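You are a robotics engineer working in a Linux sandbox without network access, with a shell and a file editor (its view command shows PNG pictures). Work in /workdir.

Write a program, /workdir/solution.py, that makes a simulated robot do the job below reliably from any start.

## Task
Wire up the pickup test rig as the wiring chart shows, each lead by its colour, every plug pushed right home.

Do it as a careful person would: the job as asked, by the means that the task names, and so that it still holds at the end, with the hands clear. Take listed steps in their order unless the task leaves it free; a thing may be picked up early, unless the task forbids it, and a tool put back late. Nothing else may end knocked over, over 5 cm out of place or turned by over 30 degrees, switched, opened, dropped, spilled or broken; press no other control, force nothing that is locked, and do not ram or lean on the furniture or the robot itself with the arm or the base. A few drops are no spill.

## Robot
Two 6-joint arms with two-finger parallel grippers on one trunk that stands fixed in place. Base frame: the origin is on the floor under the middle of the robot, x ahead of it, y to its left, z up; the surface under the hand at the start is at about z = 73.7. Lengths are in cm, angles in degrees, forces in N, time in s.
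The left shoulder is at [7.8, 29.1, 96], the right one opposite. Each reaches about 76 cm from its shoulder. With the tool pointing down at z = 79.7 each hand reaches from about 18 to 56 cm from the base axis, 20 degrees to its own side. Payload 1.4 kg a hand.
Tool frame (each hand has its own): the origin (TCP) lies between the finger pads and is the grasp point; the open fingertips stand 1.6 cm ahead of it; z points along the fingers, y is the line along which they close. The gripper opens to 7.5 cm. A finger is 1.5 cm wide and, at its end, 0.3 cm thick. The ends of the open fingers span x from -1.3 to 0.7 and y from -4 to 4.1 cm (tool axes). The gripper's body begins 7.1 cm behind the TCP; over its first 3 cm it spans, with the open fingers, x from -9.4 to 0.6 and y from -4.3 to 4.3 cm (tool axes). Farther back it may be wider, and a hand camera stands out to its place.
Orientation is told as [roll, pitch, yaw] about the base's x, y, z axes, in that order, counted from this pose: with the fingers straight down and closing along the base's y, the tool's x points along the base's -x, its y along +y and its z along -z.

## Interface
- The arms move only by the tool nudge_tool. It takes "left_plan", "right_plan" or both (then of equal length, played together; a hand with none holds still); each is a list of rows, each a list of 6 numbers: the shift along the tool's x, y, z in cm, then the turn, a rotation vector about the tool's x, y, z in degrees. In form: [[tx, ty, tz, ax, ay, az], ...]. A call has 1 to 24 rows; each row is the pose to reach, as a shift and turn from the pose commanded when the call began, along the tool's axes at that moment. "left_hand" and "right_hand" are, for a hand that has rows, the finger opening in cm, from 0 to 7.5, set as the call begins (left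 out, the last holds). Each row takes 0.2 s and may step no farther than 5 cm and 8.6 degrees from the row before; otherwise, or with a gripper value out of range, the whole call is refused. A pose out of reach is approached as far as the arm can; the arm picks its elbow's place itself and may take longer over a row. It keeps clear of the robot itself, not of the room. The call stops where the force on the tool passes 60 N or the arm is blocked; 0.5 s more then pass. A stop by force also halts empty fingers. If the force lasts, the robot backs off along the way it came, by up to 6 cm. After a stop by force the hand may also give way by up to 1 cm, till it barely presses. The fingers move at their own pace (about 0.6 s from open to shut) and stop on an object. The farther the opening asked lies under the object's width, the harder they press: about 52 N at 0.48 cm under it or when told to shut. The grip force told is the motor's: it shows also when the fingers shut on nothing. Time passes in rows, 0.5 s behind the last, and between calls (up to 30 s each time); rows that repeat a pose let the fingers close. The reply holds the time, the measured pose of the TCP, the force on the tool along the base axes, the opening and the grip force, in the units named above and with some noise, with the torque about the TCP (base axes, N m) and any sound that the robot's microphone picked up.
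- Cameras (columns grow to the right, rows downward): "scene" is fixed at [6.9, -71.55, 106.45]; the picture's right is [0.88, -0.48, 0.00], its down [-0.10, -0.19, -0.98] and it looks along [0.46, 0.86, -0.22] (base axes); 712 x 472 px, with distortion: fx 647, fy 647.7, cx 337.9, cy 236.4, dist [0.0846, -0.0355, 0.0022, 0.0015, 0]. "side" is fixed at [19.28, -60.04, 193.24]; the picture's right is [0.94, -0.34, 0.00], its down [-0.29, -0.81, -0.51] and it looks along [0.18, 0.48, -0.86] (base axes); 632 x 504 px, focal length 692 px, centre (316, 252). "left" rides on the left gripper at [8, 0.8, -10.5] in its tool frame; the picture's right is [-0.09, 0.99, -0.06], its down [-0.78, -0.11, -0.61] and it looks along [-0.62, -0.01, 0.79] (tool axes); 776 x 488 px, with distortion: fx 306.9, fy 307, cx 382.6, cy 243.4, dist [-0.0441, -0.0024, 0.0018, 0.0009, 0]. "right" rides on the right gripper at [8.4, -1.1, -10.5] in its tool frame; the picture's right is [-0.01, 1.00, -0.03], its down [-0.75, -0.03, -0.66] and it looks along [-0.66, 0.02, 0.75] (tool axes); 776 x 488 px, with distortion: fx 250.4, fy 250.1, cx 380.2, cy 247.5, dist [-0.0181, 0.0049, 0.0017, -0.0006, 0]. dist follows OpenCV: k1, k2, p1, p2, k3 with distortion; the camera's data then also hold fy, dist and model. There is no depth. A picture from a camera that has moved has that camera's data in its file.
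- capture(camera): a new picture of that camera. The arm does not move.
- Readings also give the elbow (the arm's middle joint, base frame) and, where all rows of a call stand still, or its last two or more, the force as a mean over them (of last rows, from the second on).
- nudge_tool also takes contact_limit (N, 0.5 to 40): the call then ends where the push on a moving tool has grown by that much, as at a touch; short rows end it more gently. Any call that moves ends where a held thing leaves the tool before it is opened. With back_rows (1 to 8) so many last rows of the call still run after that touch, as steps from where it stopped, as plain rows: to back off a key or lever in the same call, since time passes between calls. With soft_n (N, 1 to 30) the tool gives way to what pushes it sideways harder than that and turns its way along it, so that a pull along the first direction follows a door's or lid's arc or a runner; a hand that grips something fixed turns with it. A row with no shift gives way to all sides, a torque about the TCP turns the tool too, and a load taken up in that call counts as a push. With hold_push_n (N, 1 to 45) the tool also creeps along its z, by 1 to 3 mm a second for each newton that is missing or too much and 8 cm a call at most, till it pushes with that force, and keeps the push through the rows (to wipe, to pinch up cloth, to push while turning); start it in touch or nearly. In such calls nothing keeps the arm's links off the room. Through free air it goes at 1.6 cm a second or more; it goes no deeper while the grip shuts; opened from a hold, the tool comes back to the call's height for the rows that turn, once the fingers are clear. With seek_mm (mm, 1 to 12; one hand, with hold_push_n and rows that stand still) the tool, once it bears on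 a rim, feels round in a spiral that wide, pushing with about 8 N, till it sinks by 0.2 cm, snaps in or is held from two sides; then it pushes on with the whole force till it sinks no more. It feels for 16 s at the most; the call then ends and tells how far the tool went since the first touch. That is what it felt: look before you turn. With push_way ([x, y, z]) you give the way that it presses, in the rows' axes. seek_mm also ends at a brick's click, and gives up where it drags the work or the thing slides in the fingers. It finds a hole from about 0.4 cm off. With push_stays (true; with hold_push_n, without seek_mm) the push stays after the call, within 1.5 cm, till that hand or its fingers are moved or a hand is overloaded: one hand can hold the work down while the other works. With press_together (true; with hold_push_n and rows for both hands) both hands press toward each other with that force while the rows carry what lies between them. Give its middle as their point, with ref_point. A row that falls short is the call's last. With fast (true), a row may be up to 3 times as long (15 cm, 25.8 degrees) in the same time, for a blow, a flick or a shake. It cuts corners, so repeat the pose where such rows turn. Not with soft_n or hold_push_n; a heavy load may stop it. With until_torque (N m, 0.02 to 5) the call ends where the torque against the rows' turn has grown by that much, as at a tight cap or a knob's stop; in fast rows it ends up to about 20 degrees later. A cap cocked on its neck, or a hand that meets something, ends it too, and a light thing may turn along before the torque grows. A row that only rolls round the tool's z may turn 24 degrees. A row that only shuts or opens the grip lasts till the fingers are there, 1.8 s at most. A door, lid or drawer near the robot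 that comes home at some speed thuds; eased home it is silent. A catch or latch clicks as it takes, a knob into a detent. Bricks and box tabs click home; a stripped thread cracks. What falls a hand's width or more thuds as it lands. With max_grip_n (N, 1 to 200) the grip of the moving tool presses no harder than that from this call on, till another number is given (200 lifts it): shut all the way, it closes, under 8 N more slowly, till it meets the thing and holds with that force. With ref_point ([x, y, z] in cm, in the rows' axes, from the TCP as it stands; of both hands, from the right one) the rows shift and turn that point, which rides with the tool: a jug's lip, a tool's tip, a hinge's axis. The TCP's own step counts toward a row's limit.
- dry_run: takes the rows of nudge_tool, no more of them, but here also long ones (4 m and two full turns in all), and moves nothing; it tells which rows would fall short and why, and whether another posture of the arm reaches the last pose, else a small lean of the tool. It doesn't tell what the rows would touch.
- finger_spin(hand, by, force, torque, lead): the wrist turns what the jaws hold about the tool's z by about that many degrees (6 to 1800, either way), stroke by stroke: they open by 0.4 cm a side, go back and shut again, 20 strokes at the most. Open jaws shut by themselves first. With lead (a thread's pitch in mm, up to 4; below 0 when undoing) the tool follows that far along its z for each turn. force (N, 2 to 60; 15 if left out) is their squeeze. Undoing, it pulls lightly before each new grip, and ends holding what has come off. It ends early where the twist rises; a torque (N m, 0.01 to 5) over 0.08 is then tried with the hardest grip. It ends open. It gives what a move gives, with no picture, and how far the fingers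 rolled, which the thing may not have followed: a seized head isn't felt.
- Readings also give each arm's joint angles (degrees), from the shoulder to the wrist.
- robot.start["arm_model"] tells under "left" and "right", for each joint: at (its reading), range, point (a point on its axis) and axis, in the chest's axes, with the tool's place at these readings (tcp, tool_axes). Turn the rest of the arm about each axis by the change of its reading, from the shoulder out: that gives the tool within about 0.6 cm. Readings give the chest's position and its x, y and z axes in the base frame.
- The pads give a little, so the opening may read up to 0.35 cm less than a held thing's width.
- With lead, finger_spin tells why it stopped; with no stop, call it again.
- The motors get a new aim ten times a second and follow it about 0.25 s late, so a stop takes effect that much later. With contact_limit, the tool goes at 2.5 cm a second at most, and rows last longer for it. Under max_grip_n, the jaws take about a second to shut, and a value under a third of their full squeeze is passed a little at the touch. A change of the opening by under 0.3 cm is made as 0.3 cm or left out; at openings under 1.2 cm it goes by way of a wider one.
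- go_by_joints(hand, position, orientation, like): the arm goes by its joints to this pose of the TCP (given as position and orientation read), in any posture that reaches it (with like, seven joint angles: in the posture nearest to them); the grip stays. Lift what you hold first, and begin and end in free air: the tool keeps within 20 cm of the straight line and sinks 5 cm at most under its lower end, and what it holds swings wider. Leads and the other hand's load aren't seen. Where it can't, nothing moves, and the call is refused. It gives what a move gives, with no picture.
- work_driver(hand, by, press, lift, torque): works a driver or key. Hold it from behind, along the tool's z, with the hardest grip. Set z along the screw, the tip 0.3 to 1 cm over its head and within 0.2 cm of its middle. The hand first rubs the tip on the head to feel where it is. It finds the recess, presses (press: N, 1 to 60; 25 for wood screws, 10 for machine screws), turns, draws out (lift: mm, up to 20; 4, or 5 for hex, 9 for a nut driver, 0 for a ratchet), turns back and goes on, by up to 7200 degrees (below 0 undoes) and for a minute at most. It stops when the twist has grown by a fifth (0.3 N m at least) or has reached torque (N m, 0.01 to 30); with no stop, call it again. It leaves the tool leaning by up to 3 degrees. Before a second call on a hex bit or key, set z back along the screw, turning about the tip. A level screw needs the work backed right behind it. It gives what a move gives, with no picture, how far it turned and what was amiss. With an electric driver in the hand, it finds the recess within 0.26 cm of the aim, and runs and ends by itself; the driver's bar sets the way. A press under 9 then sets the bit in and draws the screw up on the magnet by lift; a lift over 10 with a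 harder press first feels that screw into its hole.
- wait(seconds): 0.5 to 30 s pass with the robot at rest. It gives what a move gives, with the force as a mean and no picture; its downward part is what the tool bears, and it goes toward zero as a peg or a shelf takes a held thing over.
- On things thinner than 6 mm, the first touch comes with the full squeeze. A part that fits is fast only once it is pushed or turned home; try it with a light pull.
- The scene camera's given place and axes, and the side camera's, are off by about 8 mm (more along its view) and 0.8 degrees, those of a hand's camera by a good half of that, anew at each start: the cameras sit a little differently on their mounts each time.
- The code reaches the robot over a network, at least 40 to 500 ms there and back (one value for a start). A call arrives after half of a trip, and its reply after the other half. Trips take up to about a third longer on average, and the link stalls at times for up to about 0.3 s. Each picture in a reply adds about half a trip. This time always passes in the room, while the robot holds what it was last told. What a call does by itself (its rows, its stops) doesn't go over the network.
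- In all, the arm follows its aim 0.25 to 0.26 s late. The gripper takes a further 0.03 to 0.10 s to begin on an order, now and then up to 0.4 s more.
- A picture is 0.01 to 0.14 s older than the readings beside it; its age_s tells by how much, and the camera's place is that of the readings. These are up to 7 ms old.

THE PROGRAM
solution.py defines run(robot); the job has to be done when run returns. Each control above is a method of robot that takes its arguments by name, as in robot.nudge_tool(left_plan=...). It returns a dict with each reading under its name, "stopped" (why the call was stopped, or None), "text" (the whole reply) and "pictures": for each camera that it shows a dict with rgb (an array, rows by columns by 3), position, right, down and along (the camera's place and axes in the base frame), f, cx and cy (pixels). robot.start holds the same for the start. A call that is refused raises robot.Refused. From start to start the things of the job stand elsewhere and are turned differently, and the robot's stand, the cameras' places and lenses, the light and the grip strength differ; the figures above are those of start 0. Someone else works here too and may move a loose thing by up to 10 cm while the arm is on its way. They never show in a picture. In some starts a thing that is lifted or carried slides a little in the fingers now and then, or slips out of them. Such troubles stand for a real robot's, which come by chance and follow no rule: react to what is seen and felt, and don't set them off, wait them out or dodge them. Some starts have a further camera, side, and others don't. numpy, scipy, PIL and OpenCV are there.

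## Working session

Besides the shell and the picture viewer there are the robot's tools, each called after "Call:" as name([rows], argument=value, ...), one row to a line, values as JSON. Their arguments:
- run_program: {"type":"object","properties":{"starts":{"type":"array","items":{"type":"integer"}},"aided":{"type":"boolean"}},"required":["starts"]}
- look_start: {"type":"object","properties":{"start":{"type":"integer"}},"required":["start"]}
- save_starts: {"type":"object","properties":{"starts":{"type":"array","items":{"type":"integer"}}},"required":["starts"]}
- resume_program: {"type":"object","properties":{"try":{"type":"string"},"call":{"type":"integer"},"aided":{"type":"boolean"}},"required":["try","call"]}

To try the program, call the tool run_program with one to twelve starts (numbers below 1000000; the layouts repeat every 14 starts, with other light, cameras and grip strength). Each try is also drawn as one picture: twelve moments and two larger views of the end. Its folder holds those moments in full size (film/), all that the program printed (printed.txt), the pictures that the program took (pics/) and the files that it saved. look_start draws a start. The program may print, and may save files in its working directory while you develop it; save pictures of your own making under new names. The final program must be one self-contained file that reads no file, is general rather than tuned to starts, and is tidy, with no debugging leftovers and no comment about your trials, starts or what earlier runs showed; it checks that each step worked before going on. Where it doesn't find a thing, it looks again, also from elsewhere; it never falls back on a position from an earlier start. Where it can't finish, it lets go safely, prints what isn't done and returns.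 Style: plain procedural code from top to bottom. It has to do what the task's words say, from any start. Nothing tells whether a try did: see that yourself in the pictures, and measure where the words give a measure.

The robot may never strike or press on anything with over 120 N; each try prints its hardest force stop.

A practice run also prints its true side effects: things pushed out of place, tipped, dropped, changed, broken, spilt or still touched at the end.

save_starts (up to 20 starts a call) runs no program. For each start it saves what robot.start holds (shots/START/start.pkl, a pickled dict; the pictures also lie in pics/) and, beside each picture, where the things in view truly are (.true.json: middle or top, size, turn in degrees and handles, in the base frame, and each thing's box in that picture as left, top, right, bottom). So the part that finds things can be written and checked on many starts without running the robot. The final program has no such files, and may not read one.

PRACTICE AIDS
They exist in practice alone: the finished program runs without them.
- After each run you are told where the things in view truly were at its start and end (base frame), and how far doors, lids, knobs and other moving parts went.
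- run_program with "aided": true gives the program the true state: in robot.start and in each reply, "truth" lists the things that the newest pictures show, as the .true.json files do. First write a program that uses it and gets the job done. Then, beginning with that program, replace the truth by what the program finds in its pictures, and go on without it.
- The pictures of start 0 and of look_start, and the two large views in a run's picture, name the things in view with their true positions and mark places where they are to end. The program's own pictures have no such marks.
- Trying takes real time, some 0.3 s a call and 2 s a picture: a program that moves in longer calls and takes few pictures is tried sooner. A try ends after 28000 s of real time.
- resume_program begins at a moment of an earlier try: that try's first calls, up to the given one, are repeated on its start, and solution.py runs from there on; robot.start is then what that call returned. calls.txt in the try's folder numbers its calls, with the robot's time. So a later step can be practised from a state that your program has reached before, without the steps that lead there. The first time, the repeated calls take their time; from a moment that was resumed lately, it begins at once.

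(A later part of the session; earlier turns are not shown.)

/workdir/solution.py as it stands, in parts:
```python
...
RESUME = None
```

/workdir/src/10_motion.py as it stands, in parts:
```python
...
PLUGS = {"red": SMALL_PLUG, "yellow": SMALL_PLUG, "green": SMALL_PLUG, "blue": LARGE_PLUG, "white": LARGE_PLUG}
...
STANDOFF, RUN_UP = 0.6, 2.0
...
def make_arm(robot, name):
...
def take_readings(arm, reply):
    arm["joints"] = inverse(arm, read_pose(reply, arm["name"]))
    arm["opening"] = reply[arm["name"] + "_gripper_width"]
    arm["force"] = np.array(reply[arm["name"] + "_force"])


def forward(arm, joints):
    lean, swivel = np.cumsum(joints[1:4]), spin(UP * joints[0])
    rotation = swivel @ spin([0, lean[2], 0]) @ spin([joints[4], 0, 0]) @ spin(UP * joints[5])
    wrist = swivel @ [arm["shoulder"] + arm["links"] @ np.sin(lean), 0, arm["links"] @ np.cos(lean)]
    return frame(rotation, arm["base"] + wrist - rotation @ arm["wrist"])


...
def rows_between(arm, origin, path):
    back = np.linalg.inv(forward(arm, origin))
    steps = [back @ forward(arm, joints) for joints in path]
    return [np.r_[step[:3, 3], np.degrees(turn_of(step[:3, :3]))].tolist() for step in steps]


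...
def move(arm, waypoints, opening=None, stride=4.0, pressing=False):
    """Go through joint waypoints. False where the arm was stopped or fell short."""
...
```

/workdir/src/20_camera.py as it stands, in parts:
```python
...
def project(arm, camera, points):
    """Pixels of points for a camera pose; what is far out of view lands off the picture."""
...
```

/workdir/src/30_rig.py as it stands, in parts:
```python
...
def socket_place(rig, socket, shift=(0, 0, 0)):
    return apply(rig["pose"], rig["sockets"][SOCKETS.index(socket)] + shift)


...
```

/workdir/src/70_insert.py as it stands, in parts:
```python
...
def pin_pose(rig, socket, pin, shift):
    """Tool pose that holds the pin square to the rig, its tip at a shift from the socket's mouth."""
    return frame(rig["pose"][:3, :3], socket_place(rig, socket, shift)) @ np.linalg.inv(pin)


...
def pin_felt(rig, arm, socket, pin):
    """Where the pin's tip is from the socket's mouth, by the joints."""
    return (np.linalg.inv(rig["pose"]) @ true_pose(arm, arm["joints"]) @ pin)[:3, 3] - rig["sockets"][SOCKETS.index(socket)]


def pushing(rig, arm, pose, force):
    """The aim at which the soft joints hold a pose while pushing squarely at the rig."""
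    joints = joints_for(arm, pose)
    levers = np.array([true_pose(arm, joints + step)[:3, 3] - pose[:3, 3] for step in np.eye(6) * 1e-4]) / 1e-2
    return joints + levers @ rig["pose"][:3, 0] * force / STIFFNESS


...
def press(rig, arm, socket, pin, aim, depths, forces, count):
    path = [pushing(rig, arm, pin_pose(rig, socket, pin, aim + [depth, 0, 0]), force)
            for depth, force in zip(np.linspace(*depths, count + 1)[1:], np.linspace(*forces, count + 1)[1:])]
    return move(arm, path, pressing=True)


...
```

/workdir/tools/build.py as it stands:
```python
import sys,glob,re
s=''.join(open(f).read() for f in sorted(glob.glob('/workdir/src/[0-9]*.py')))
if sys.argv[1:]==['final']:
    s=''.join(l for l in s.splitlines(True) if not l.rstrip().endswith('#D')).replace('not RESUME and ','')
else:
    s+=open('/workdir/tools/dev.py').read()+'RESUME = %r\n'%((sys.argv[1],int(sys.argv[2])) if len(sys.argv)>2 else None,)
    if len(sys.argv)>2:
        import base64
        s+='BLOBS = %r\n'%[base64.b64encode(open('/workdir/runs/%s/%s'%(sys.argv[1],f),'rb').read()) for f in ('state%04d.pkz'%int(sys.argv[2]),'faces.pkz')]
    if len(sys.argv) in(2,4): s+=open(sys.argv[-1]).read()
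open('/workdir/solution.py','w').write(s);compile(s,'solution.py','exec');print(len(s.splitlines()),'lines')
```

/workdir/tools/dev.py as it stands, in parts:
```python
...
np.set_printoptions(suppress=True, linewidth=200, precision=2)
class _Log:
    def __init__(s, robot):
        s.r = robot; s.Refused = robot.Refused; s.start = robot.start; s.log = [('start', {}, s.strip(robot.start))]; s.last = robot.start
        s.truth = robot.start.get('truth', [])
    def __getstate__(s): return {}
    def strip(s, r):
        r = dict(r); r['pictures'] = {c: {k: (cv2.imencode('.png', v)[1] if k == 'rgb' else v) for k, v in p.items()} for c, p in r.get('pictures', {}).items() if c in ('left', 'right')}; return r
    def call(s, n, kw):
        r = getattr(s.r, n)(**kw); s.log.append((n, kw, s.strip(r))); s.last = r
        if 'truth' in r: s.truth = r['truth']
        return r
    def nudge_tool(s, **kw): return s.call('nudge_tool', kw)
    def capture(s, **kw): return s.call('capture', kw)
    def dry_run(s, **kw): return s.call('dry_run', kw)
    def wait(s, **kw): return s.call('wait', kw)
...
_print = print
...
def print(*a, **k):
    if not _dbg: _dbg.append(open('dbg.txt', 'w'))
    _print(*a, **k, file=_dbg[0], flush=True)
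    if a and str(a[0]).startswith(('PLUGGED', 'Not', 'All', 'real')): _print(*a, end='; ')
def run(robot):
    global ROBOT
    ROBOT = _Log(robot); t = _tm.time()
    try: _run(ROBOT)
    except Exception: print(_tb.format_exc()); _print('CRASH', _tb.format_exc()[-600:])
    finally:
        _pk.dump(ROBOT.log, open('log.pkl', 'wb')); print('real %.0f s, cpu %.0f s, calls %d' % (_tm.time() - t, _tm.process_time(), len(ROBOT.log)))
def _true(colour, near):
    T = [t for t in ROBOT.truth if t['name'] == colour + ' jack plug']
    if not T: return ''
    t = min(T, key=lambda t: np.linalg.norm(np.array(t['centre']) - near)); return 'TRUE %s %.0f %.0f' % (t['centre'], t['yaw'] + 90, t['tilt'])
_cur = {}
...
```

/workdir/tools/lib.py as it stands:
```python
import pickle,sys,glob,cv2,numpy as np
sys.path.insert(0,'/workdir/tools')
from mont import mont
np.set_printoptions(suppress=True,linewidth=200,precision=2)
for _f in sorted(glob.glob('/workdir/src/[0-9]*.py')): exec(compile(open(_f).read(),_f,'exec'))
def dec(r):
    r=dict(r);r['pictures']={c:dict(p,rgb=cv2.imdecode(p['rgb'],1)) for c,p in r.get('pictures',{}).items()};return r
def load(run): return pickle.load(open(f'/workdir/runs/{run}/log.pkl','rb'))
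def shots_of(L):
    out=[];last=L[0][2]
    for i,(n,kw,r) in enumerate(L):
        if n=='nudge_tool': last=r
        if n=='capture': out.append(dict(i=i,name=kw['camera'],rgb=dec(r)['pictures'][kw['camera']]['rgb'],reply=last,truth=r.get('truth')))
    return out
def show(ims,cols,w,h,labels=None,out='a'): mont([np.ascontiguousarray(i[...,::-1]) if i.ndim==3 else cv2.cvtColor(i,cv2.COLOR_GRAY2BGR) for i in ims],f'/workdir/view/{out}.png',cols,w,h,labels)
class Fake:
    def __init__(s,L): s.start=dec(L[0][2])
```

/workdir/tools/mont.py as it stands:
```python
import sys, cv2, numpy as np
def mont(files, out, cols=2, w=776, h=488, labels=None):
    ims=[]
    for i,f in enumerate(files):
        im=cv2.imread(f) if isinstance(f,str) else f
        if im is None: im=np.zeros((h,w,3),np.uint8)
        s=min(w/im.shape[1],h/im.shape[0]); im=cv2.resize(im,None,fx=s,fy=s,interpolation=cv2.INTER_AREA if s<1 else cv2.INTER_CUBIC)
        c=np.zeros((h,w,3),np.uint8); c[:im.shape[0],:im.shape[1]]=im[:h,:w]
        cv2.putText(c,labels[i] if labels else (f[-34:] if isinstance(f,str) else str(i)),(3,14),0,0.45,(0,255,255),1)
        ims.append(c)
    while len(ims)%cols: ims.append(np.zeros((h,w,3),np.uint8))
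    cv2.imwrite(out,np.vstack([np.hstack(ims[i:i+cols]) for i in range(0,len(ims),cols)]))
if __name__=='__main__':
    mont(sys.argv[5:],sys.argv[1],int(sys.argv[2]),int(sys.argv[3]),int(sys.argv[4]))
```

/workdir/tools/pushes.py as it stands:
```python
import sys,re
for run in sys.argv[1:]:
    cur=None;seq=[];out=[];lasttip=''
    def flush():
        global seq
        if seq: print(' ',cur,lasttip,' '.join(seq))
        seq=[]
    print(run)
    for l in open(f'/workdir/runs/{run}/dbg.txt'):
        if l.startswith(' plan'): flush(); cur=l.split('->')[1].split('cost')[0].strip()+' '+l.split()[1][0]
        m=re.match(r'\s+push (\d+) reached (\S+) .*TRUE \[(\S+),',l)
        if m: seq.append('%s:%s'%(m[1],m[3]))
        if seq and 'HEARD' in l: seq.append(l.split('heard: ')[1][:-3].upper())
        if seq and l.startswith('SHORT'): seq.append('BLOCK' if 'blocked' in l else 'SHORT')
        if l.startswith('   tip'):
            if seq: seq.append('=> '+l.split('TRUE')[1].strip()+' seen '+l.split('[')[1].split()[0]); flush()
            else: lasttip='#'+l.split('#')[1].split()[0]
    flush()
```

View /workdir/runs/016_start0/film.png

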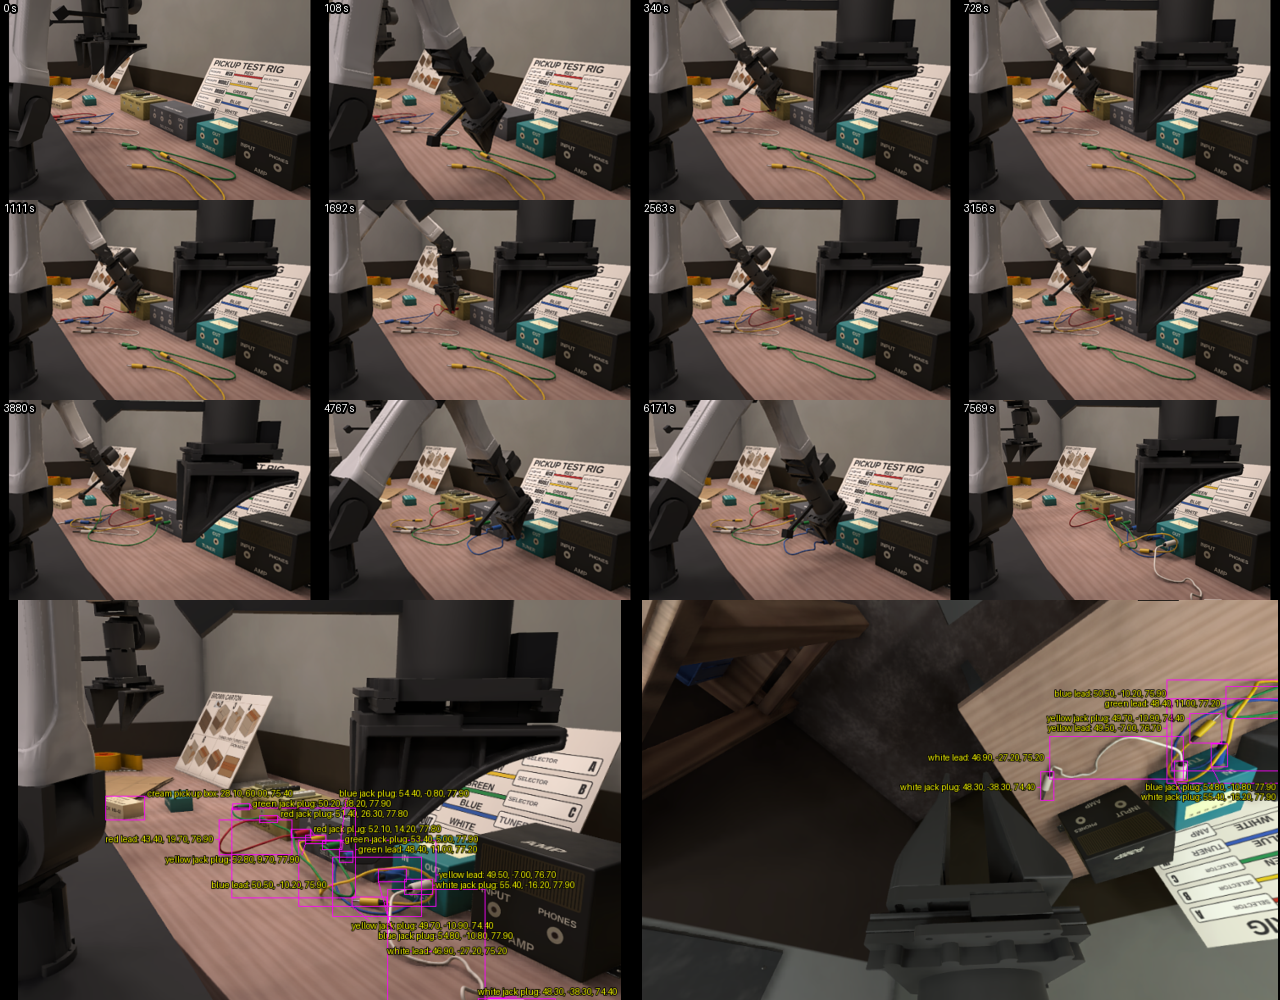

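```bash
cd /workdir && python3 tools/pushes.py 016_start0 016_start10 | awk '{k=$1 $2; if (k!=p || /SNAP/) print; p=k}' | cut -c1-200 | head -50; python3 tools/pushes.py 016_start8 | grep SNAP | cut -c1-200
```

```text
016_start0
  NECK l #149 0:50.0 2:50.3 5:50.4 8:50.8 12:50.8 16:50.9 19:50.9 22:50.9 BLOCK => [50.9, 26.3, 77.9] 5 91 seen 1.3
  NECK l #921 0:50.1 2:50.1 5:50.4 8:50.8 12:50.8 16:50.8 19:50.9 22:50.9 SNAP BLOCK => [51.4, 26.3, 77.9] 6 91 seen 1.69
  A l #971 0:51.3 2:51.3 5:51.5 6:51.6 10:51.9 14:52.0 17:52.0 20:52.1 24:52.1 BLOCK => [52.1, 14.3, 77.8] 5 92 seen 1.13
  B l #1093 0:51.5 2:51.6 5:51.6 8:51.7 12:52.4 16:52.4 19:52.5 22:52.6 26:52.6 SNAP BLOCK => [52.8, 9.7, 77.9] 4 89 seen 1.87
  MIDDLE l #1181 0:49.3 2:49.4 5:49.4 8:49.4 12:49.4 16:49.4 19:49.4 22:49.4 BLOCK => [49.4, 32.4, 78.0] 6 90 seen 0.57
  C l #1894 0:52.0 2:52.3 3:52.4 6:52.5 10:52.8 14:52.9 17:52.9 20:53.0 24:53.0 28:53.0 BLOCK => [53.0, 5.0, 77.8] 8 92 seen 1.42
  C l #1957 0:52.1 2:52.2 5:52.4 8:52.8 12:52.9 16:52.9 19:53.0 22:53.0 SNAP => [53.4, 5.0, 77.9] 6 91 seen 1.64
  BRIDGE l #2013 0:48.9 2:48.9 5:48.9 8:49.0 12:49.6 14:49.7 17:49.7 20:49.8 BLOCK => [49.8, 38.2, 77.9] 185 90 seen 1.34
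  BRIDGE l #2423 0:48.8 2:49.1 3:49.2 6:49.2 10:49.6 14:49.6 17:49.6 20:49.7 24:49.8 28:49.8 31:49.8 34:49.8 38:49.8 SNAP BLOCK => [50.2, 38.2, 77.9] 5 90 seen 1.82
  selector OUT r #2554 0:51.4 2:52.3 3:52.5 4:52.5 8:52.5 12:52.5 15:52.6 18:52.6 22:52.6 BLOCK => [52.6, -1.0, 78.1] -1 87 seen 1.59
  selector OUT r #2569 0:51.5 2:52.2 3:52.6 4:52.6 8:53.1 10:53.3 13:53.4 16:53.4 20:53.5 24:53.5 27:54.2 SNAP BLOCK => [54.4, -0.8, 77.9] 5 90 seen 3.4
  IN r #2741 0:52.0 2:52.5 3:52.5 6:52.5 10:52.5 14:52.5 17:52.5 20:52.5 BLOCK => [52.5, -11.1, 78.1] 17 83 seen 0.81
  tuner OUT r #3855 0:52.1 2:53.1 3:53.1 6:53.1 10:53.1 14:53.1 17:53.1 20:53.1 BLOCK => [52.8, -16.3, 78.2] 225 79 seen 0.62
  INPUT r #4059 0:54.1 2:54.9 3:55.1 6:55.8 8:55.8 12:55.8 15:55.9 18:56.0 22:56.0 BLOCK => [56.0, -26.5, 77.9] 186 89 seen 2.06
016_start10
  NECK l #139 0:53.0 2:53.0 5:53.1 8:53.4 12:53.8 16:53.8 19:53.9 22:53.9 BLOCK => [54.0, 11.6, 77.7] -24 87 seen 1.41
  B r #624 0:51.7 2:51.8 5:52.1 6:52.2 10:52.5 14:52.5 17:52.5 20:52.6 24:52.7 28:52.8 SNAP BLOCK => [53.1, -5.1, 77.6] -5 90 seen 1.72
  MIDDLE l #678 0:53.4 2:53.4 5:53.4 8:53.4 12:53.4 16:53.4 => [53.4, 17.5, 77.2] -11 84 seen 0.39
  C r #1292 0:51.6 2:51.6 5:51.8 8:52.1 12:52.1 16:52.2 19:52.2 22:52.3 26:52.3 BLOCK => [52.3, -9.8, 77.5] 0 92 seen 1.17
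  selector OUT r #1671 0:48.8 2:49.9 3:50.5 4:50.5 8:50.5 12:50.5 15:50.5 18:50.5 22:50.5 BLOCK => [50.5, -15.6, 78.0] -46 83 seen 2.13
  IN r #1990 0:49.2 2:49.2 5:50.0 6:50.5 8:50.8 10:50.8 13:50.9 16:50.9 20:51.0 BLOCK => [51.0, -25.6, 77.7] 177 89 seen 2.16
  tuner OUT r #2079 0:48.7 2:49.5 3:49.7 6:49.8 10:50.3 12:50.4 15:50.5 18:50.5 22:50.7 BLOCK => [50.8, -31.0, 77.6] -4 90 seen 2.68
  INPUT r #2120 0:48.0 2:48.0 5:48.0 8:48.0 12:48.8 14:48.8 17:48.8 20:48.8 BLOCK => [48.8, -41.2, 77.8] 150 86 seen 1.26
  NECK l #285 0:47.9 2:48.0 5:48.1 8:48.5 10:48.5 14:48.6 17:48.6 20:48.6 SNAP BLOCK => [49.1, 31.2, 79.0] 180 89 seen 1.46
  A l #341 0:46.7 2:46.7 5:46.8 8:47.5 12:47.5 16:47.5 19:47.6 22:47.7 SNAP BLOCK => [48.0, 19.2, 79.0] -5 89 seen 1.85
  B l #1090 0:46.4 2:46.5 5:46.6 8:46.7 12:47.0 14:47.1 17:47.1 20:47.2 24:47.2 SNAP BLOCK => [47.6, 14.5, 79.0] -7 88 seen 1.41
  selector OUT l #1564 0:43.8 2:44.7 3:45.3 4:45.4 8:46.0 10:46.1 13:46.1 16:46.1 20:46.2 24:46.2 SNAP BLOCK => [47.2, 3.9, 78.9] 182 90 seen 3.9
  IN r #1619 0:43.7 2:44.4 3:44.4 6:44.5 10:45.2 12:45.2 15:45.3 18:45.3 22:45.4 SNAP => [46.4, -6.0, 78.9] 175 90 seen 3.12
```

```bash
cd /workdir && cat > /tmp/v.py <<'E'
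exec(open('/workdir/tools/lib.py').read())
ims=[];lab=[]
for run,ids in (('016_start1',[132,139,150,783]),('016_start8',[136,147,269,341])):
    L=load(run);R=Fake(L);arms={n:make_arm(R,n) for n in('left','right')}
    for i in ids:
        while L[i][0]!='capture': i+=1
        nm=L[i][1]['camera'];a=arms[nm];im=dec(L[i][2])['pictures'][nm]['rgb']
        c=project(a,a['mount'],np.array([0,0,1.5])).astype(int);r=int(a['focal'][0]*0.36)
        ims.append(cv2.resize(im[c[1]-r:c[1]+r,c[0]-r:c[0]+r][::-1,::-1],(400,400),interpolation=cv2.INTER_CUBIC));lab.append(f'{run[4:]} #{i}')
show(ims,4,400,400,lab)
E
OMP_NUM_THREADS=1 python3 /tmp/v.py
```

```text
(no output)
```

View /workdir/view/a.png

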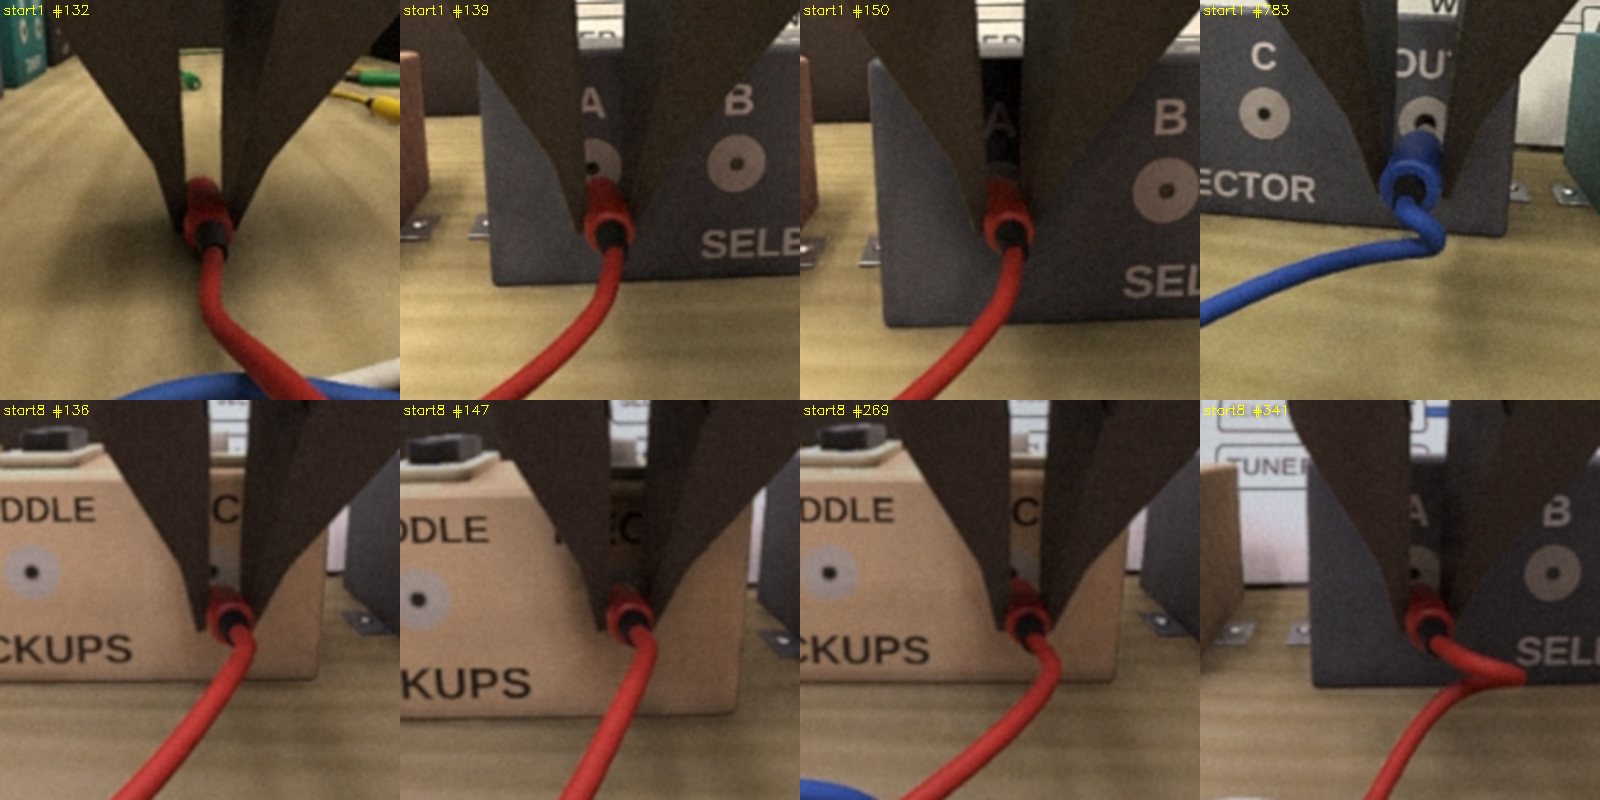

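```bash
cd /workdir && grep -n "== step\| plan " runs/016_start0/dbg.txt | head -6 | cut -c1-150; cat > exp/push1.py <<'E'

def _rep(tag, rig, arm, socket, pin, error):
    r = ROBOT.last
    print(tag, pin_felt(rig, arm, socket, pin) + error, arm['force'], _true(_cur['c'], socket_place(rig, socket, (-2, 0, 0))), 't', r['time_s'], r['stopped'], [l for l in r['text'].split('\n') if not l.startswith(('left_', 'right_', 'chest', 'time', 'left joints', 'stops so'))])
def push_home(rig, arm, socket, colour, pin, aim, tip):
    length = PLUGS[colour]["pin"]
    error = tip - pin_felt(rig, arm, socket, pin)
    P = lambda d, f: pushing(rig, arm, pin_pose(rig, socket, pin, aim + [d, 0, 0]), f)
    R = lambda t: _rep(t, rig, arm, socket, pin, error)
    press(rig, arm, socket, pin, aim, (-STANDOFF, 0.5), (0, 0), 9); R('in')
    press(rig, arm, socket, pin, aim, (0.5, length), (0, 12), 9); R('12')
    for top in (22, 28, 34, 40):
        ok = move(arm, [P(length, f) for f in [*np.linspace(12, top, 9)[1:], top, top, top, *np.linspace(top, 12, 9)[1:]]], pressing=True); R('pulse %d' % top)
        if not ok: press(rig, arm, socket, pin, aim, (length, length), (0, 12), 5); R('12')
    press(rig, arm, socket, pin, aim, (length, length), (12, 18), 4); R('18')
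    for f in np.arange(19, 34, 1.0):
        ok = move(arm, [P(length, f)], pressing=True); R('creep %d' % f)
        if not ok: break
    else: press(rig, arm, socket, pin, aim, (length, length), (f, 0), 10); R('0')
    path = [P(length, f) for f in [*np.linspace(0, 30, 11)[1:], 30, 30]]
    way = forward(arm, arm['aim'])[:3, :3].T @ rig['pose'][:3, 0]
    try:
        r = ROBOT.nudge_tool(**{arm['name'] + '_plan': rows_between(arm, arm['aim'], path)}, hold_push_n=30, push_way=way.tolist()); take_readings(arm, r); R('holdpush')
    except Exception as e: print('refused', e)
    raise SystemError
E
python3 tools/build.py 016_start0 122 exp/push1.py || ls runs/016_start0/state* | head -3
```

```text
39:== step ('red', 0) #103 t 131.9 cpu 24
44: plan left [23.02 42.75 74.18] tilt 0 rev 1 -> (array([41.5, 22.5]), -90) cost 2 cpu 26
52:== step ('red', 1) #122 t 170.2 cpu 26
57: plan left [41.75 22.21 74.18] tilt 35 rev 0 -> NECK cost 12 cpu 27
144:== step ('red', 2) #249 t 415.4 cpu 31
149: plan left [39.35 25.19 74.18] tilt 35 rev 0 -> NECK cost 14 cpu 32
1301 lines
```

Call:
resume_program(try="runs/016_start0", call=122, aided=true)

```text
start 0: the program ran to its end; ended at 170 s after 0 calls; force stops 0; side effects: none; picture: runs/017_start0/film.png
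truly, at the start (base frame, cm): red lead middle [31.8, 39.2, 74.1]; red jack plug middle [21.1, 37.9, 74.3], turned 91.0 degrees; red jack plug middle [23.0, 42.3, 74.2], turned 79.0 degrees; yellow lead middle [42.3, -24.1, 74.1]; yellow jack plug middle [33.5, -13.1, 74.2], turned 55.0 degrees; yellow jack plug middle [43.2, -10.6, 74.2], turned 9.0 degrees; green lead middle [45.6, -15.2, 74.0]; green jack plug middle [37.1, -1.6, 74.2], turned -116.0 degrees; green jack plug middle [36.6, 1.2, 74.2], turned 39.0 degrees; blue lead middle [38.1, 32.4, 74.5]; blue jack plug middle [30.6, 29.5, 74.4], turned 48.0 degrees; blue jack plug middle [25.2, 32.5, 74.4], turned 107.0 degrees; white lead middle [38.9, 13.9, 74.1]; white jack plug middle [28.0, 18.2, 74.4], turned 61.0 degrees; white jack plug middle [30.1, 21.9, 74.4], turned 60.0 degrees
truly, at the end (base frame, cm): red lead middle [36.7, 33.5, 75.2]; red jack plug middle [23.4, 36.8, 74.2], turned 86.0 degrees; red jack plug middle [41.9, 21.5, 74.2], turned -170.0 degrees; yellow lead middle [42.3, -24.1, 74.1]; yellow jack plug middle [33.5, -13.1, 74.2], turned 55.0 degrees; yellow jack plug middle [43.2, -10.6, 74.2], turned 9.0 degrees; green lead middle [45.6, -15.2, 74.0]; green jack plug middle [37.1, -1.6, 74.2], turned -116.0 degrees; green jack plug middle [36.6, 1.2, 74.2], turned 39.0 degrees; blue lead middle [38.1, 32.4, 74.4]; blue jack plug middle [30.7, 29.5, 74.4], turned 49.0 degrees; blue jack plug middle [25.2, 32.5, 74.4], turned 107.0 degrees; white lead middle [38.9, 13.9, 74.1]; white jack plug middle [28.0, 18.2, 74.4], turned 61.0 degrees; white jack plug middle [30.1, 21.9, 74.4], turned 60.0 degrees; teal pickup box middle [41.8, 60.8, 75.4], turned -96.0 degrees
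CRASH Traceback (most recent call last):
  File "solution.py", line 1239, in run
    try: _run(ROBOT)
         ~~~~^^^^^^^
  File "solution.py", line 1193, in run
    left, right = make_arm(robot, "left"), make_arm(robot, "right")
                  ~~~~~~~~^^^^^^^^^^^^^^^
  File "solution.py", line 96, in make_arm
    model, picture = start["arm_model"][name], start["pictures"][name]
                                               ~~~~~~~~~~~~~~~~~^^^^^^
KeyError: 'left'

real 0 s, cpu 1 s, calls 1;
```

```bash
cd /workdir && d=$(ls -td runs/* | head -1); echo $d; grep -v "^  seen" $d/dbg.txt | cut -c1-330
```

```text
runs/017_start0
Traceback (most recent call last):
  File "solution.py", line 1239, in run
    try: _run(ROBOT)
         ~~~~^^^^^^^
  File "solution.py", line 1193, in run
    left, right = make_arm(robot, "left"), make_arm(robot, "right")
                  ~~~~~~~~^^^^^^^^^^^^^^^
  File "solution.py", line 96, in make_arm
    model, picture = start["arm_model"][name], start["pictures"][name]
                                               ~~~~~~~~~~~~~~~~~^^^^^^
KeyError: 'left'

real 0 s, cpu 1 s, calls 1
```

```bash
cd /workdir && cat >> tools/dev.py <<'E'
_make_arm = make_arm
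def make_arm(robot, name): return {} if RESUME else _make_arm(robot, name)
E
python3 - <<'E'
s=open('/workdir/tools/dev.py').read()
s=s.replace("""        r = getattr(s.r, n)(**kw);""","""        if _tm.time() - _T0 > LIMIT: raise TimeoutError
        r = getattr(s.r, n)(**kw);""").replace("class _Log:","_T0 = _tm.time(); LIMIT = 2700\nclass _Log:").replace("_print('CRASH', _tb.format_exc()[-600:])","_print('CRASH', _tb.format_exc().split('\\n')[-2])")
open('/workdir/tools/dev.py','w').write(s)
E
python3 tools/build.py 016_start0 122 exp/push1.py
```

```text
1305 lines
```

Call:
resume_program(try="runs/016_start0", call=122, aided=true)

```text
start 0: the program ran to its end; ended at 243 s after 39 calls; force stops 0; side effects: rig red lead b is still touched; picture: runs/018_start0/film.png
truly, at the start (base frame, cm): red lead middle [31.8, 39.2, 74.1]; red jack plug middle [21.1, 37.9, 74.3], turned 91.0 degrees; red jack plug middle [23.0, 42.3, 74.2], turned 79.0 degrees; yellow lead middle [42.3, -24.1, 74.1]; yellow jack plug middle [33.5, -13.1, 74.2], turned 55.0 degrees; yellow jack plug middle [43.2, -10.6, 74.2], turned 9.0 degrees; green lead middle [45.6, -15.2, 74.0]; green jack plug middle [37.1, -1.6, 74.2], turned -116.0 degrees; green jack plug middle [36.6, 1.2, 74.2], turned 39.0 degrees; blue lead middle [38.1, 32.4, 74.5]; blue jack plug middle [30.6, 29.5, 74.4], turned 48.0 degrees; blue jack plug middle [25.2, 32.5, 74.4], turned 107.0 degrees; white lead middle [38.9, 13.9, 74.1]; white jack plug middle [28.0, 18.2, 74.4], turned 61.0 degrees; white jack plug middle [30.1, 21.9, 74.4], turned 60.0 degrees
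truly, at the end (base frame, cm): red lead middle [38.3, 33.0, 76.0]; red jack plug middle [23.4, 36.4, 74.2], turned -93.0 degrees; red jack plug middle [51.3, 26.3, 78.0], turned -83.0 degrees; yellow lead middle [42.3, -24.1, 74.1]; yellow jack plug middle [33.5, -13.1, 74.2], turned 55.0 degrees; yellow jack plug middle [43.2, -10.6, 74.2], turned 9.0 degrees; green lead middle [45.6, -15.2, 74.0]; green jack plug middle [37.1, -1.6, 74.2], turned -116.0 degrees; green jack plug middle [36.6, 1.2, 74.2], turned 39.0 degrees; blue lead middle [38.1, 32.4, 74.4]; blue jack plug middle [30.7, 29.5, 74.4], turned 49.0 degrees; blue jack plug middle [25.2, 32.5, 74.4], turned 107.0 degrees; white lead middle [38.9, 13.9, 74.1]; white jack plug middle [28.0, 18.2, 74.4], turned 61.0 degrees; white jack plug middle [30.1, 21.9, 74.4], turned 60.0 degrees; teal pickup box middle [41.8, 60.8, 75.4], turned -96.0 degrees
CRASH SystemError
real 92 s, cpu 3 s, calls 40;
```

```bash
cd /workdir && d=$(ls -td runs/* | head -1); echo $d; grep -v "^  seen" $d/dbg.txt | cut -c1-330 | head -60
```

```text
runs/018_start0

== step ('red', 0) #122 t 170.2 cpu 1
  room 0.00 0.00
  room 0.00 0.00
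 plan left [41.7  22.2  74.18] tilt 35 rev 0 -> NECK cost 13 cpu 2
  grip {'tilt': 35.0, 'reversed': 0.0, 'roll': 0.0, 'final': 1.0, 'aside': 0.0, 'along': -0.55, 'opening': 2.5, 'crowding': 0.0, 'across': 0.0} TRUE [41.9, 21.5, 74.2] -80 90
    down 0.1 [-0.16  0.04  0.3 ] [-1.7  1.4  4.7]
    down 0.6 [-0.16  0.01  0.29] [-2.2  2.9  6.7]
  width 1.01
  held #138 [-2.55  0.    3.09] TRUE [41.5, 21.5, 74.2] -79 90
   tip [-2.76 -0.07  0.21] (20, 20) #141 TRUE [46.8, 25.8, 77.9] 5 91
   tip [-0.8  -0.25  0.11] (20, 20) #143 TRUE [48.8, 25.8, 77.8] 5 91
   tip [-0.55 -0.02 -0.01] (20, 20) #145 TRUE [49.0, 26.1, 77.7] 5 91
in [ 0.55 -0.    0.02] [-1.6 -0.1 -0.5] TRUE [50.1, 26.2, 77.7] 5 91 t 213.8 None []
12 [ 1.61 -0.04  0.28] [-11.7  -1.8  -3. ] TRUE [50.8, 26.3, 77.8] 5 91 t 216.4 None []
pulse 22 [ 1.75 -0.03  0.32] [-10.2  -0.5   0.5] TRUE [50.9, 26.3, 77.8] 5 91 t 221.0 None []
SHORT left stopped in row 10 (left hand): the arm was blocked; the commanded pose is now the measured one False ['time_s: 223.7', "left joints allow a turn about the tool's z of: [130.0, -110.0]", 'stops so far: 1', 'stopped in row 10 (left hand): the arm was blocked; the commanded pose is now the measured one']
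pulse 28 [ 1.34 -0.1   0.14] [ 1.5  1.1 -3.4] TRUE [50.9, 26.3, 77.9] 5 90 t 223.7 stopped in row 10 (left hand): the arm was blocked; the commanded pose is now the measured one ['stopped in row 10 (left hand): the arm was blocked; the commanded pose is now the measured one']
12 [ 1.72 -0.    0.3 ] [-15.1  -1.2   2.7] TRUE [50.9, 26.3, 77.8] 5 91 t 225.4 None []
SHORT left stopped in row 7 (left hand): the arm was blocked; the commanded pose is now the measured one False ['time_s: 227.6', "left joints allow a turn about the tool's z of: [130.0, -110.0]", 'stops so far: 2', 'stopped in row 7 (left hand): the arm was blocked; the commanded pose is now the measured one']
pulse 34 [ 1.26 -0.06  0.23] [ 0.9  1.4 -4.8] TRUE [50.8, 26.3, 77.9] 5 90 t 227.6 stopped in row 7 (left hand): the arm was blocked; the commanded pose is now the measured one ['stopped in row 7 (left hand): the arm was blocked; the commanded pose is now the measured one']
12 [1.73 0.02 0.33] [-12.6  -0.5   2.8] TRUE [50.8, 26.3, 77.8] 5 91 t 229.4 None []
SHORT left stopped in row 7 (left hand): the arm was blocked; the commanded pose is now the measured one False ['time_s: 231.4', "left joints allow a turn about the tool's z of: [130.0, -110.0]", 'stops so far: 3', 'stopped in row 7 (left hand): the arm was blocked; the commanded pose is now the measured one']
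pulse 40 [ 1.24 -0.08  0.26] [ 1.8 -0.7 -5.1] TRUE [50.7, 26.3, 77.9] 5 90 t 231.4 stopped in row 7 (left hand): the arm was blocked; the commanded pose is now the measured one ['stopped in row 7 (left hand): the arm was blocked; the commanded pose is now the measured one']
12 [ 1.69 -0.01  0.31] [-14.7  -0.7   1.9] TRUE [50.8, 26.3, 77.9] 5 91 t 233.2 None []
18 [ 1.93 -0.01  0.45] [-19.5  -2.9   0.9] TRUE [50.9, 26.3, 77.8] 5 91 t 234.7 None []
creep 19 [ 1.95 -0.    0.44] [-18.6  -2.4   0.1] TRUE [50.9, 26.3, 77.8] 5 91 t 235.7 None []
creep 20 [1.98 0.   0.44] [-18.6  -1.8  -0.4] TRUE [50.9, 26.3, 77.8] 5 91 t 236.7 None []
creep 21 [ 2.05 -0.03  0.49] [-20.1  -3.1  -1.7] TRUE [50.9, 26.3, 77.8] 5 91 t 237.6 None []
creep 22 [ 2.09 -0.01  0.53] [-22.1  -1.6  -1.2] TRUE [51.0, 26.3, 77.8] 4 91 t 238.6 None []
SHORT left stopped in row 1 (left hand): the arm was blocked; the commanded pose is now the measured one False ['time_s: 240.1', "left joints allow a turn about the tool's z of: [130.0, -110.0]", 'stops so far: 4', 'stopped in row 1 (left hand): the arm was blocked; the commanded pose is now the measured one']
creep 23 [ 1.42 -0.06  0.13] [ 1.1 -1.  -3.4] TRUE [50.9, 26.3, 77.9] 5 91 t 240.1 stopped in row 1 (left hand): the arm was blocked; the commanded pose is now the measured one ['stopped in row 1 (left hand): the arm was blocked; the commanded pose is now the measured one']
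holdpush [ 1.85 -0.04 -0.09] [-0.5  0.3 -1.5] TRUE [51.3, 26.3, 78.0] 7 88 t 242.7 stopped in row 10 (left hand): the arm was blocked (hand on something outside); the commanded pose is now the measured one ['heard: snap', 'stopped in row 10 (left hand): the arm was blocked (hand on something outside); the commanded pose is now t
Traceback (most recent call last):
  File "solution.py", line 1241, in run
    try: _run(ROBOT)
         ~~~~^^^^^^^
  File "solution.py", line 1205, in run
    wire_lead(rig, colour, ends)
    ~~~~~~~~~^^^^^^^^^^^^^^^^^^^
  File "solution.py", line 1187, in wire_lead
    elif plug_in(rig, step["arm"], step["socket"], grip):
         ~~~~~~~^^^^^^^^^^^^^^^^^^^^^^^^^^^^^^^^^^^^^^^^
  File "solution.py", line 1148, in plug_in
    if push_home(rig, arm, socket, colour, pin, aim, tip):
       ~~~~~~~~~^^^^^^^^^^^^^^^^^^^^^^^^^^^^^^^^^^^^^^^^^
  File "solution.py", line 1305, in push_home
    raise SystemError
SystemError

real 92 s, cpu 3 s, calls 40
```

```bash
cd /workdir && grep -A18 "#2423 " runs/016_start0/dbg.txt | cut -c1-130; cat runs/016_start*/dbg.txt | grep "    push" | sed 's/[][]/ /g' | awk '{f=-$8; b=int(f/2)*2; if (f>17) h[b]++} END{for(k in h) print k,h[k]}' | sort -n | tr '\n' ';'; python3 - <<'E'
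import pickle
L=pickle.load(open('/workdir/runs/018_start0/log.pkl','rb'))
print(L[-3][2]['text']);print(L[-1][2]['text'])
E
```

```text
   tip [-0.52 -0.05  0.21] (13, 14) #2423 TRUE [47.9, 38.0, 77.9] 3 89
    push 0 reached 0.38 [ 0.38 -0.05  0.25] [-0.8 -0.1 -0.4] 0.97 TRUE [48.8, 38.1, 77.9] 3 89
    push 2 reached 0.67 [ 0.72 -0.04  0.21] [-4.  -0.2  0.5] 0.97 TRUE [49.1, 38.1, 77.9] 3 89
    push 3 reached 0.74 [ 0.83 -0.06  0.25] [-3.8  0.6  0.4] 0.97 TRUE [49.2, 38.1, 77.9] 2 88
    push 6 reached 0.81 [ 1.02 -0.04  0.33] [-5.6 -0.9 -0.9] 0.97 TRUE [49.2, 38.2, 78.0] 2 88
    push 10 reached 1.17 [ 1.48 -0.09  0.39] [-8.2 -0.3  0.2] 0.97 TRUE [49.6, 38.2, 77.9] 3 89
    push 14 reached 1.14 [ 1.56 -0.11  0.44] [-10.7  -0.8  -2.4] 0.97 TRUE [49.6, 38.2, 77.9] 4 89
    push 17 reached 1.16 [ 1.68 -0.13  0.54] [-11.7  -0.3  -4.4] 0.97 TRUE [49.6, 38.2, 77.9] 4 89
    push 20 reached 1.24 [ 1.88 -0.14  0.61] [-17.7  -1.3  -2. ] 0.97 TRUE [49.7, 38.2, 77.9] 4 89
    push 24 reached 1.27 [ 2.01 -0.14  0.67] [-19.   -1.1  -3.4] 0.97 TRUE [49.8, 38.2, 77.9] 4 89
    push 28 reached 0.62 [ 1.48 -0.08  0.26] [-7.9 -0.5  3.5] 0.97 TRUE [49.8, 38.2, 77.9] 3 89
    push 31 reached 0.64 [ 1.6  -0.08  0.31] [-11.7  -1.9   3.8] 0.97 TRUE [49.8, 38.2, 77.9] 3 89
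    push 34 reached 0.65 [ 1.72 -0.11  0.32] [-17.8  -1.8   6.9] 0.97 TRUE [49.8, 38.2, 77.9] 2 88
    push 38 reached 0.66 [ 1.83 -0.1   0.37] [-19.4  -2.4   5.4] 0.97 TRUE [49.8, 38.2, 77.9] 2 88
  HEARD ['heard: snap']
SHORT left stopped in row 1 (left hand): the arm was blocked; the commanded pose is now the measured one False ['time_s: 4387.1', 
   tip [ 1.82 -0.04  0.08] (13, 14) #2440 TRUE [50.2, 38.2, 77.9] 5 90
PLUGGED green BRIDGE

16 92;18 170;20 141;22 90;24 21;26 3;28 2;30 2;time_s: 238.6
left_position: [51.06, 26.53, 78.48]
left_orientation: [-0.5, -34.9, 5.0]
left_force: [-22.1, -1.6, -1.2]
left_torque: [-0.05, 0.19, -0.02]
left_gripper_width: 0.97
left_gripper_force: 51.6
left_joint angles: [5.6, 33.8, 0.0, 112.9, -1.2, 95.6, 8.7]
left_elbow: [22.6, 28.41, 117.89]
right_position: [23.79, -46.84, 97.26]
right_orientation: [-0.1, -2.1, -33.0]
right_force: [0.2, 0.1, 0.1]
right_torque: [-0.04, 0.03, -0.01]
right_gripper_width: 1.17
right_gripper_force: 0.0
right_joint angles: [-42.0, 1.6, 0.0, 104.3, 71.9, 89.7, -9.0]
right_elbow: [8.0, -31.8, 122.38]
left joints allow a turn about the tool's z of: [120.0, -110.0]
chest position: [-0.05, 0.01, 95.98]
chest axes: [[1.0, 0.0, 0.0005], [0.0, 1.0, 0.0], [-0.0005, 0.0, 1.0]]
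stops so far: 3
time_s: 242.7
left_position: [50.89, 26.48, 78.53]
left_orientation: [0.2, -27.3, 4.7]
left_force: [-0.5, 0.3, -1.5]
left_torque: [0.0, -0.12, 0.0]
left_gripper_width: 0.97
left_gripper_force: 52.2
left_joint angles: [5.4, 36.9, 0.0, 103.8, 12.4, 94.9, 9.0]
left_elbow: [23.8, 28.32, 117.09]
right_position: [23.79, -46.85, 97.26]
right_orientation: [-0.1, -2.1, -33.0]
right_force: [0.1, -0.8, -0.4]
right_torque: [-0.04, 0.0, 0.01]
right_gripper_width: 1.17
right_gripper_force: 0.1
right_joint angles: [-42.0, 1.6, 0.0, 104.3, 71.9, 89.8, -9.0]
right_elbow: [8.0, -31.8, 122.38]
left joints allow a turn about the tool's z of: [130.0, -110.0]
chest position: [-0.0, 0.01, 95.98]
chest axes: [[1.0, 0.0, -0.0001], [0.0, 1.0, 0.0], [0.0001, 0.0, 1.0]]
heard: snap
stops so far: 5
stopped in row 10 (left hand): the arm was blocked (hand on something outside); the commanded pose is now the measured one
```

```bash
cd /workdir && python3 - <<'E'
import pickle
L=pickle.load(open('/workdir/runs/018_start0/log.pkl','rb'))
for n,kw,r in L[-16:]:
    print(len(kw['left_plan']),r['time_s'],r['left_position'],r['left_orientation'],r['left_joint angles'],r['left_force'],r['left_torque'],(r['stopped'] or '')[:18])
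L=pickle.load(open('/workdir/runs/016_start0/log.pkl','rb'))
for n,kw,r in L[2430:2440]:
    print(len(kw['left_plan']),r['time_s'],r['left_position'],r['left_orientation'],r['left_force'],r['left_torque'],r['text'].split('chest axes')[1].split('\n')[1:])
import collections,re
c=collections.Counter()
for n,kw,r in L:
    if n=='nudge_tool':
        for l in r['text'].split('\n'):
            if not l.startswith(('left_','right_','chest','time')): c[re.sub(r'-?[\d.]+','N',l)[:150]]+=1
for k,v in c.most_common(): print(v,k)
E
```

```text
9 213.8 [49.55, 26.38, 78.08] [-0.1, -33.3, 4.8] [6.1, 32.7, 0.0, 115.4, -1.0, 95.8, 9.1] [-1.6, -0.1, -0.5] [-0.01, -0.01, -0.02] 
9 216.4 [50.6, 26.45, 78.31] [0.0, -33.9, 4.8] [5.9, 33.8, 0.0, 113.0, -0.2, 96.0, 8.9] [-11.7, -1.8, -3.0] [0.0, 0.18, 0.0] 
19 221.0 [50.73, 26.48, 78.35] [-0.4, -33.9, 5.0] [5.7, 33.9, 0.0, 112.7, -0.2, 95.5, 8.9] [-10.2, -0.5, 0.5] [-0.04, 0.1, 0.01] 
19 223.7 [50.34, 26.39, 78.28] [-0.5, -32.6, 4.7] [5.7, 33.8, 0.0, 112.3, 1.6, 95.1, 8.7] [1.5, 1.1, -3.4] [0.01, 0.1, -0.01] stopped in row 10 
5 225.4 [50.7, 26.5, 78.32] [-0.5, -34.0, 5.1] [5.7, 33.9, 0.0, 112.9, -0.4, 95.5, 9.0] [-15.1, -1.2, 2.7] [-0.01, 0.1, 0.01] 
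19 227.6 [50.26, 26.42, 78.37] [-0.4, -32.6, 4.7] [5.7, 33.7, 0.0, 112.4, 1.7, 95.1, 8.8] [0.9, 1.4, -4.8] [-0.02, 0.14, 0.01] stopped in row 7 (
5 229.4 [50.71, 26.52, 78.34] [-0.5, -34.1, 5.1] [5.6, 33.8, 0.0, 113.0, -0.4, 95.4, 8.9] [-12.6, -0.5, 2.8] [-0.01, 0.08, 0.03] 
19 231.4 [50.23, 26.41, 78.37] [-0.6, -32.9, 4.7] [5.6, 33.4, 0.0, 113.0, 1.0, 95.0, 8.7] [1.8, -0.7, -5.1] [-0.03, 0.11, 0.01] stopped in row 7 (
5 233.2 [50.67, 26.49, 78.34] [-0.4, -33.9, 5.0] [5.7, 33.8, 0.0, 112.8, -0.1, 95.6, 8.9] [-14.7, -0.7, 1.9] [-0.04, 0.09, -0.05] 
4 234.7 [50.9, 26.52, 78.43] [-0.5, -34.5, 5.0] [5.6, 33.9, 0.0, 112.8, -0.7, 95.6, 8.8] [-19.5, -2.9, 0.9] [-0.01, 0.13, -0.01] 
1 235.7 [50.92, 26.53, 78.42] [-0.4, -34.5, 4.9] [5.6, 33.9, 0.0, 112.8, -0.7, 95.6, 8.7] [-18.6, -2.4, 0.1] [-0.03, 0.22, -0.05] 
1 236.7 [50.95, 26.53, 78.41] [-0.5, -34.6, 5.1] [5.6, 33.9, 0.0, 112.8, -0.9, 95.6, 8.9] [-18.6, -1.8, -0.4] [-0.04, 0.27, -0.01] 
1 237.6 [51.02, 26.51, 78.45] [-0.4, -34.7, 5.0] [5.6, 33.9, 0.0, 112.8, -0.9, 95.6, 8.8] [-20.1, -3.1, -1.7] [-0.03, 0.3, -0.06] 
1 238.6 [51.06, 26.53, 78.48] [-0.5, -34.9, 5.0] [5.6, 33.8, 0.0, 112.9, -1.2, 95.6, 8.7] [-22.1, -1.6, -1.2] [-0.05, 0.19, -0.02] 
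1 240.1 [50.41, 26.45, 78.21] [-0.4, -33.3, 4.5] [5.7, 33.8, 0.0, 113.0, 0.3, 95.2, 8.5] [1.1, -1.0, -3.4] [0.03, 0.15, -0.01] stopped in row 1 (
12 242.7 [50.89, 26.48, 78.53] [0.2, -27.3, 4.7] [5.4, 36.9, 0.0, 103.8, 12.4, 94.9, 9.0] [-0.5, 0.3, -1.5] [0.0, -0.12, 0.0] stopped in row 10 
4 4373.0 [49.62, 37.97, 78.44] [-0.9, -36.4, 4.8] [-11.7, -0.3, -4.4] [-0.02, 0.34, 0.0] ['stops so far: 76, the hardest at 79 N']
4 4374.6 [49.81, 37.98, 78.49] [-0.9, -36.7, 4.8] [-17.7, -1.3, -2.0] [-0.03, 0.21, 0.0] ['stops so far: 76, the hardest at 79 N']
4 4376.2 [49.94, 37.99, 78.52] [-0.9, -37.1, 4.8] [-19.0, -1.1, -3.4] [-0.02, 0.36, 0.05] ['stops so far: 76, the hardest at 79 N']
4 4378.2 [49.42, 37.98, 78.23] [-0.9, -35.6, 5.0] [-7.9, -0.5, 3.5] [0.01, -0.06, -0.03] ['stops so far: 76, the hardest at 79 N']
4 4379.8 [49.54, 38.01, 78.29] [-0.9, -35.5, 4.8] [-11.7, -1.9, 3.8] [0.0, -0.04, 0.01] ['stops so far: 76, the hardest at 79 N']
4 4381.4 [49.66, 38.0, 78.3] [-1.0, -35.5, 4.8] [-17.8, -1.8, 6.9] [0.02, -0.08, 0.0] ['stops so far: 76, the hardest at 79 N']
4 4383.0 [49.77, 38.02, 78.38] [-1.1, -35.3, 4.8] [-19.4, -2.4, 5.4] [-0.01, 0.07, 0.01] ['stops so far: 76, the hardest at 79 N']
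4 4384.6 [50.32, 38.07, 78.38] [-1.2, -35.7, 4.8] [-19.1, -2.5, 4.2] [0.01, 0.19, 0.04] ['heard: snap', 'stops so far: 76, the hardest at 79 N']
3 4386.2 [50.42, 38.07, 78.36] [-1.2, -35.5, 4.7] [-29.0, -3.3, 9.6] [-0.01, 0.04, 0.03] ['stops so far: 76, the hardest at 79 N']
14 4387.1 [49.75, 38.07, 78.18] [-1.3, -33.9, 5.2] [0.7, 0.2, -3.8] [0.0, 0.12, 0.01] ['stops so far: 77, the hardest at 79 N', 'stopped in row 1 (left hand): the arm was blocked; the commanded pose is now the measured one']
2302 stops so far: N, the hardest at N N
1705 left joints allow a turn about the tool's z of: [N, N]
1201 right joints allow a turn about the tool's z of: [N, N]
534 stops so far: N
72 stopped in row N (left hand): the arm was blocked; the commanded pose is now the measured one
61 stopped in row N (right hand): the arm was blocked; the commanded pose is now the measured one
5 stopped in row N (left hand): the force on the tool passed its limit at N N (the readings are from after the stop); the commanded pose is now the meas
5 heard: snap
2 stopped in row N (right hand): the force on the tool passed its limit at N N (the readings are from after the stop); the commanded pose is now the mea
```

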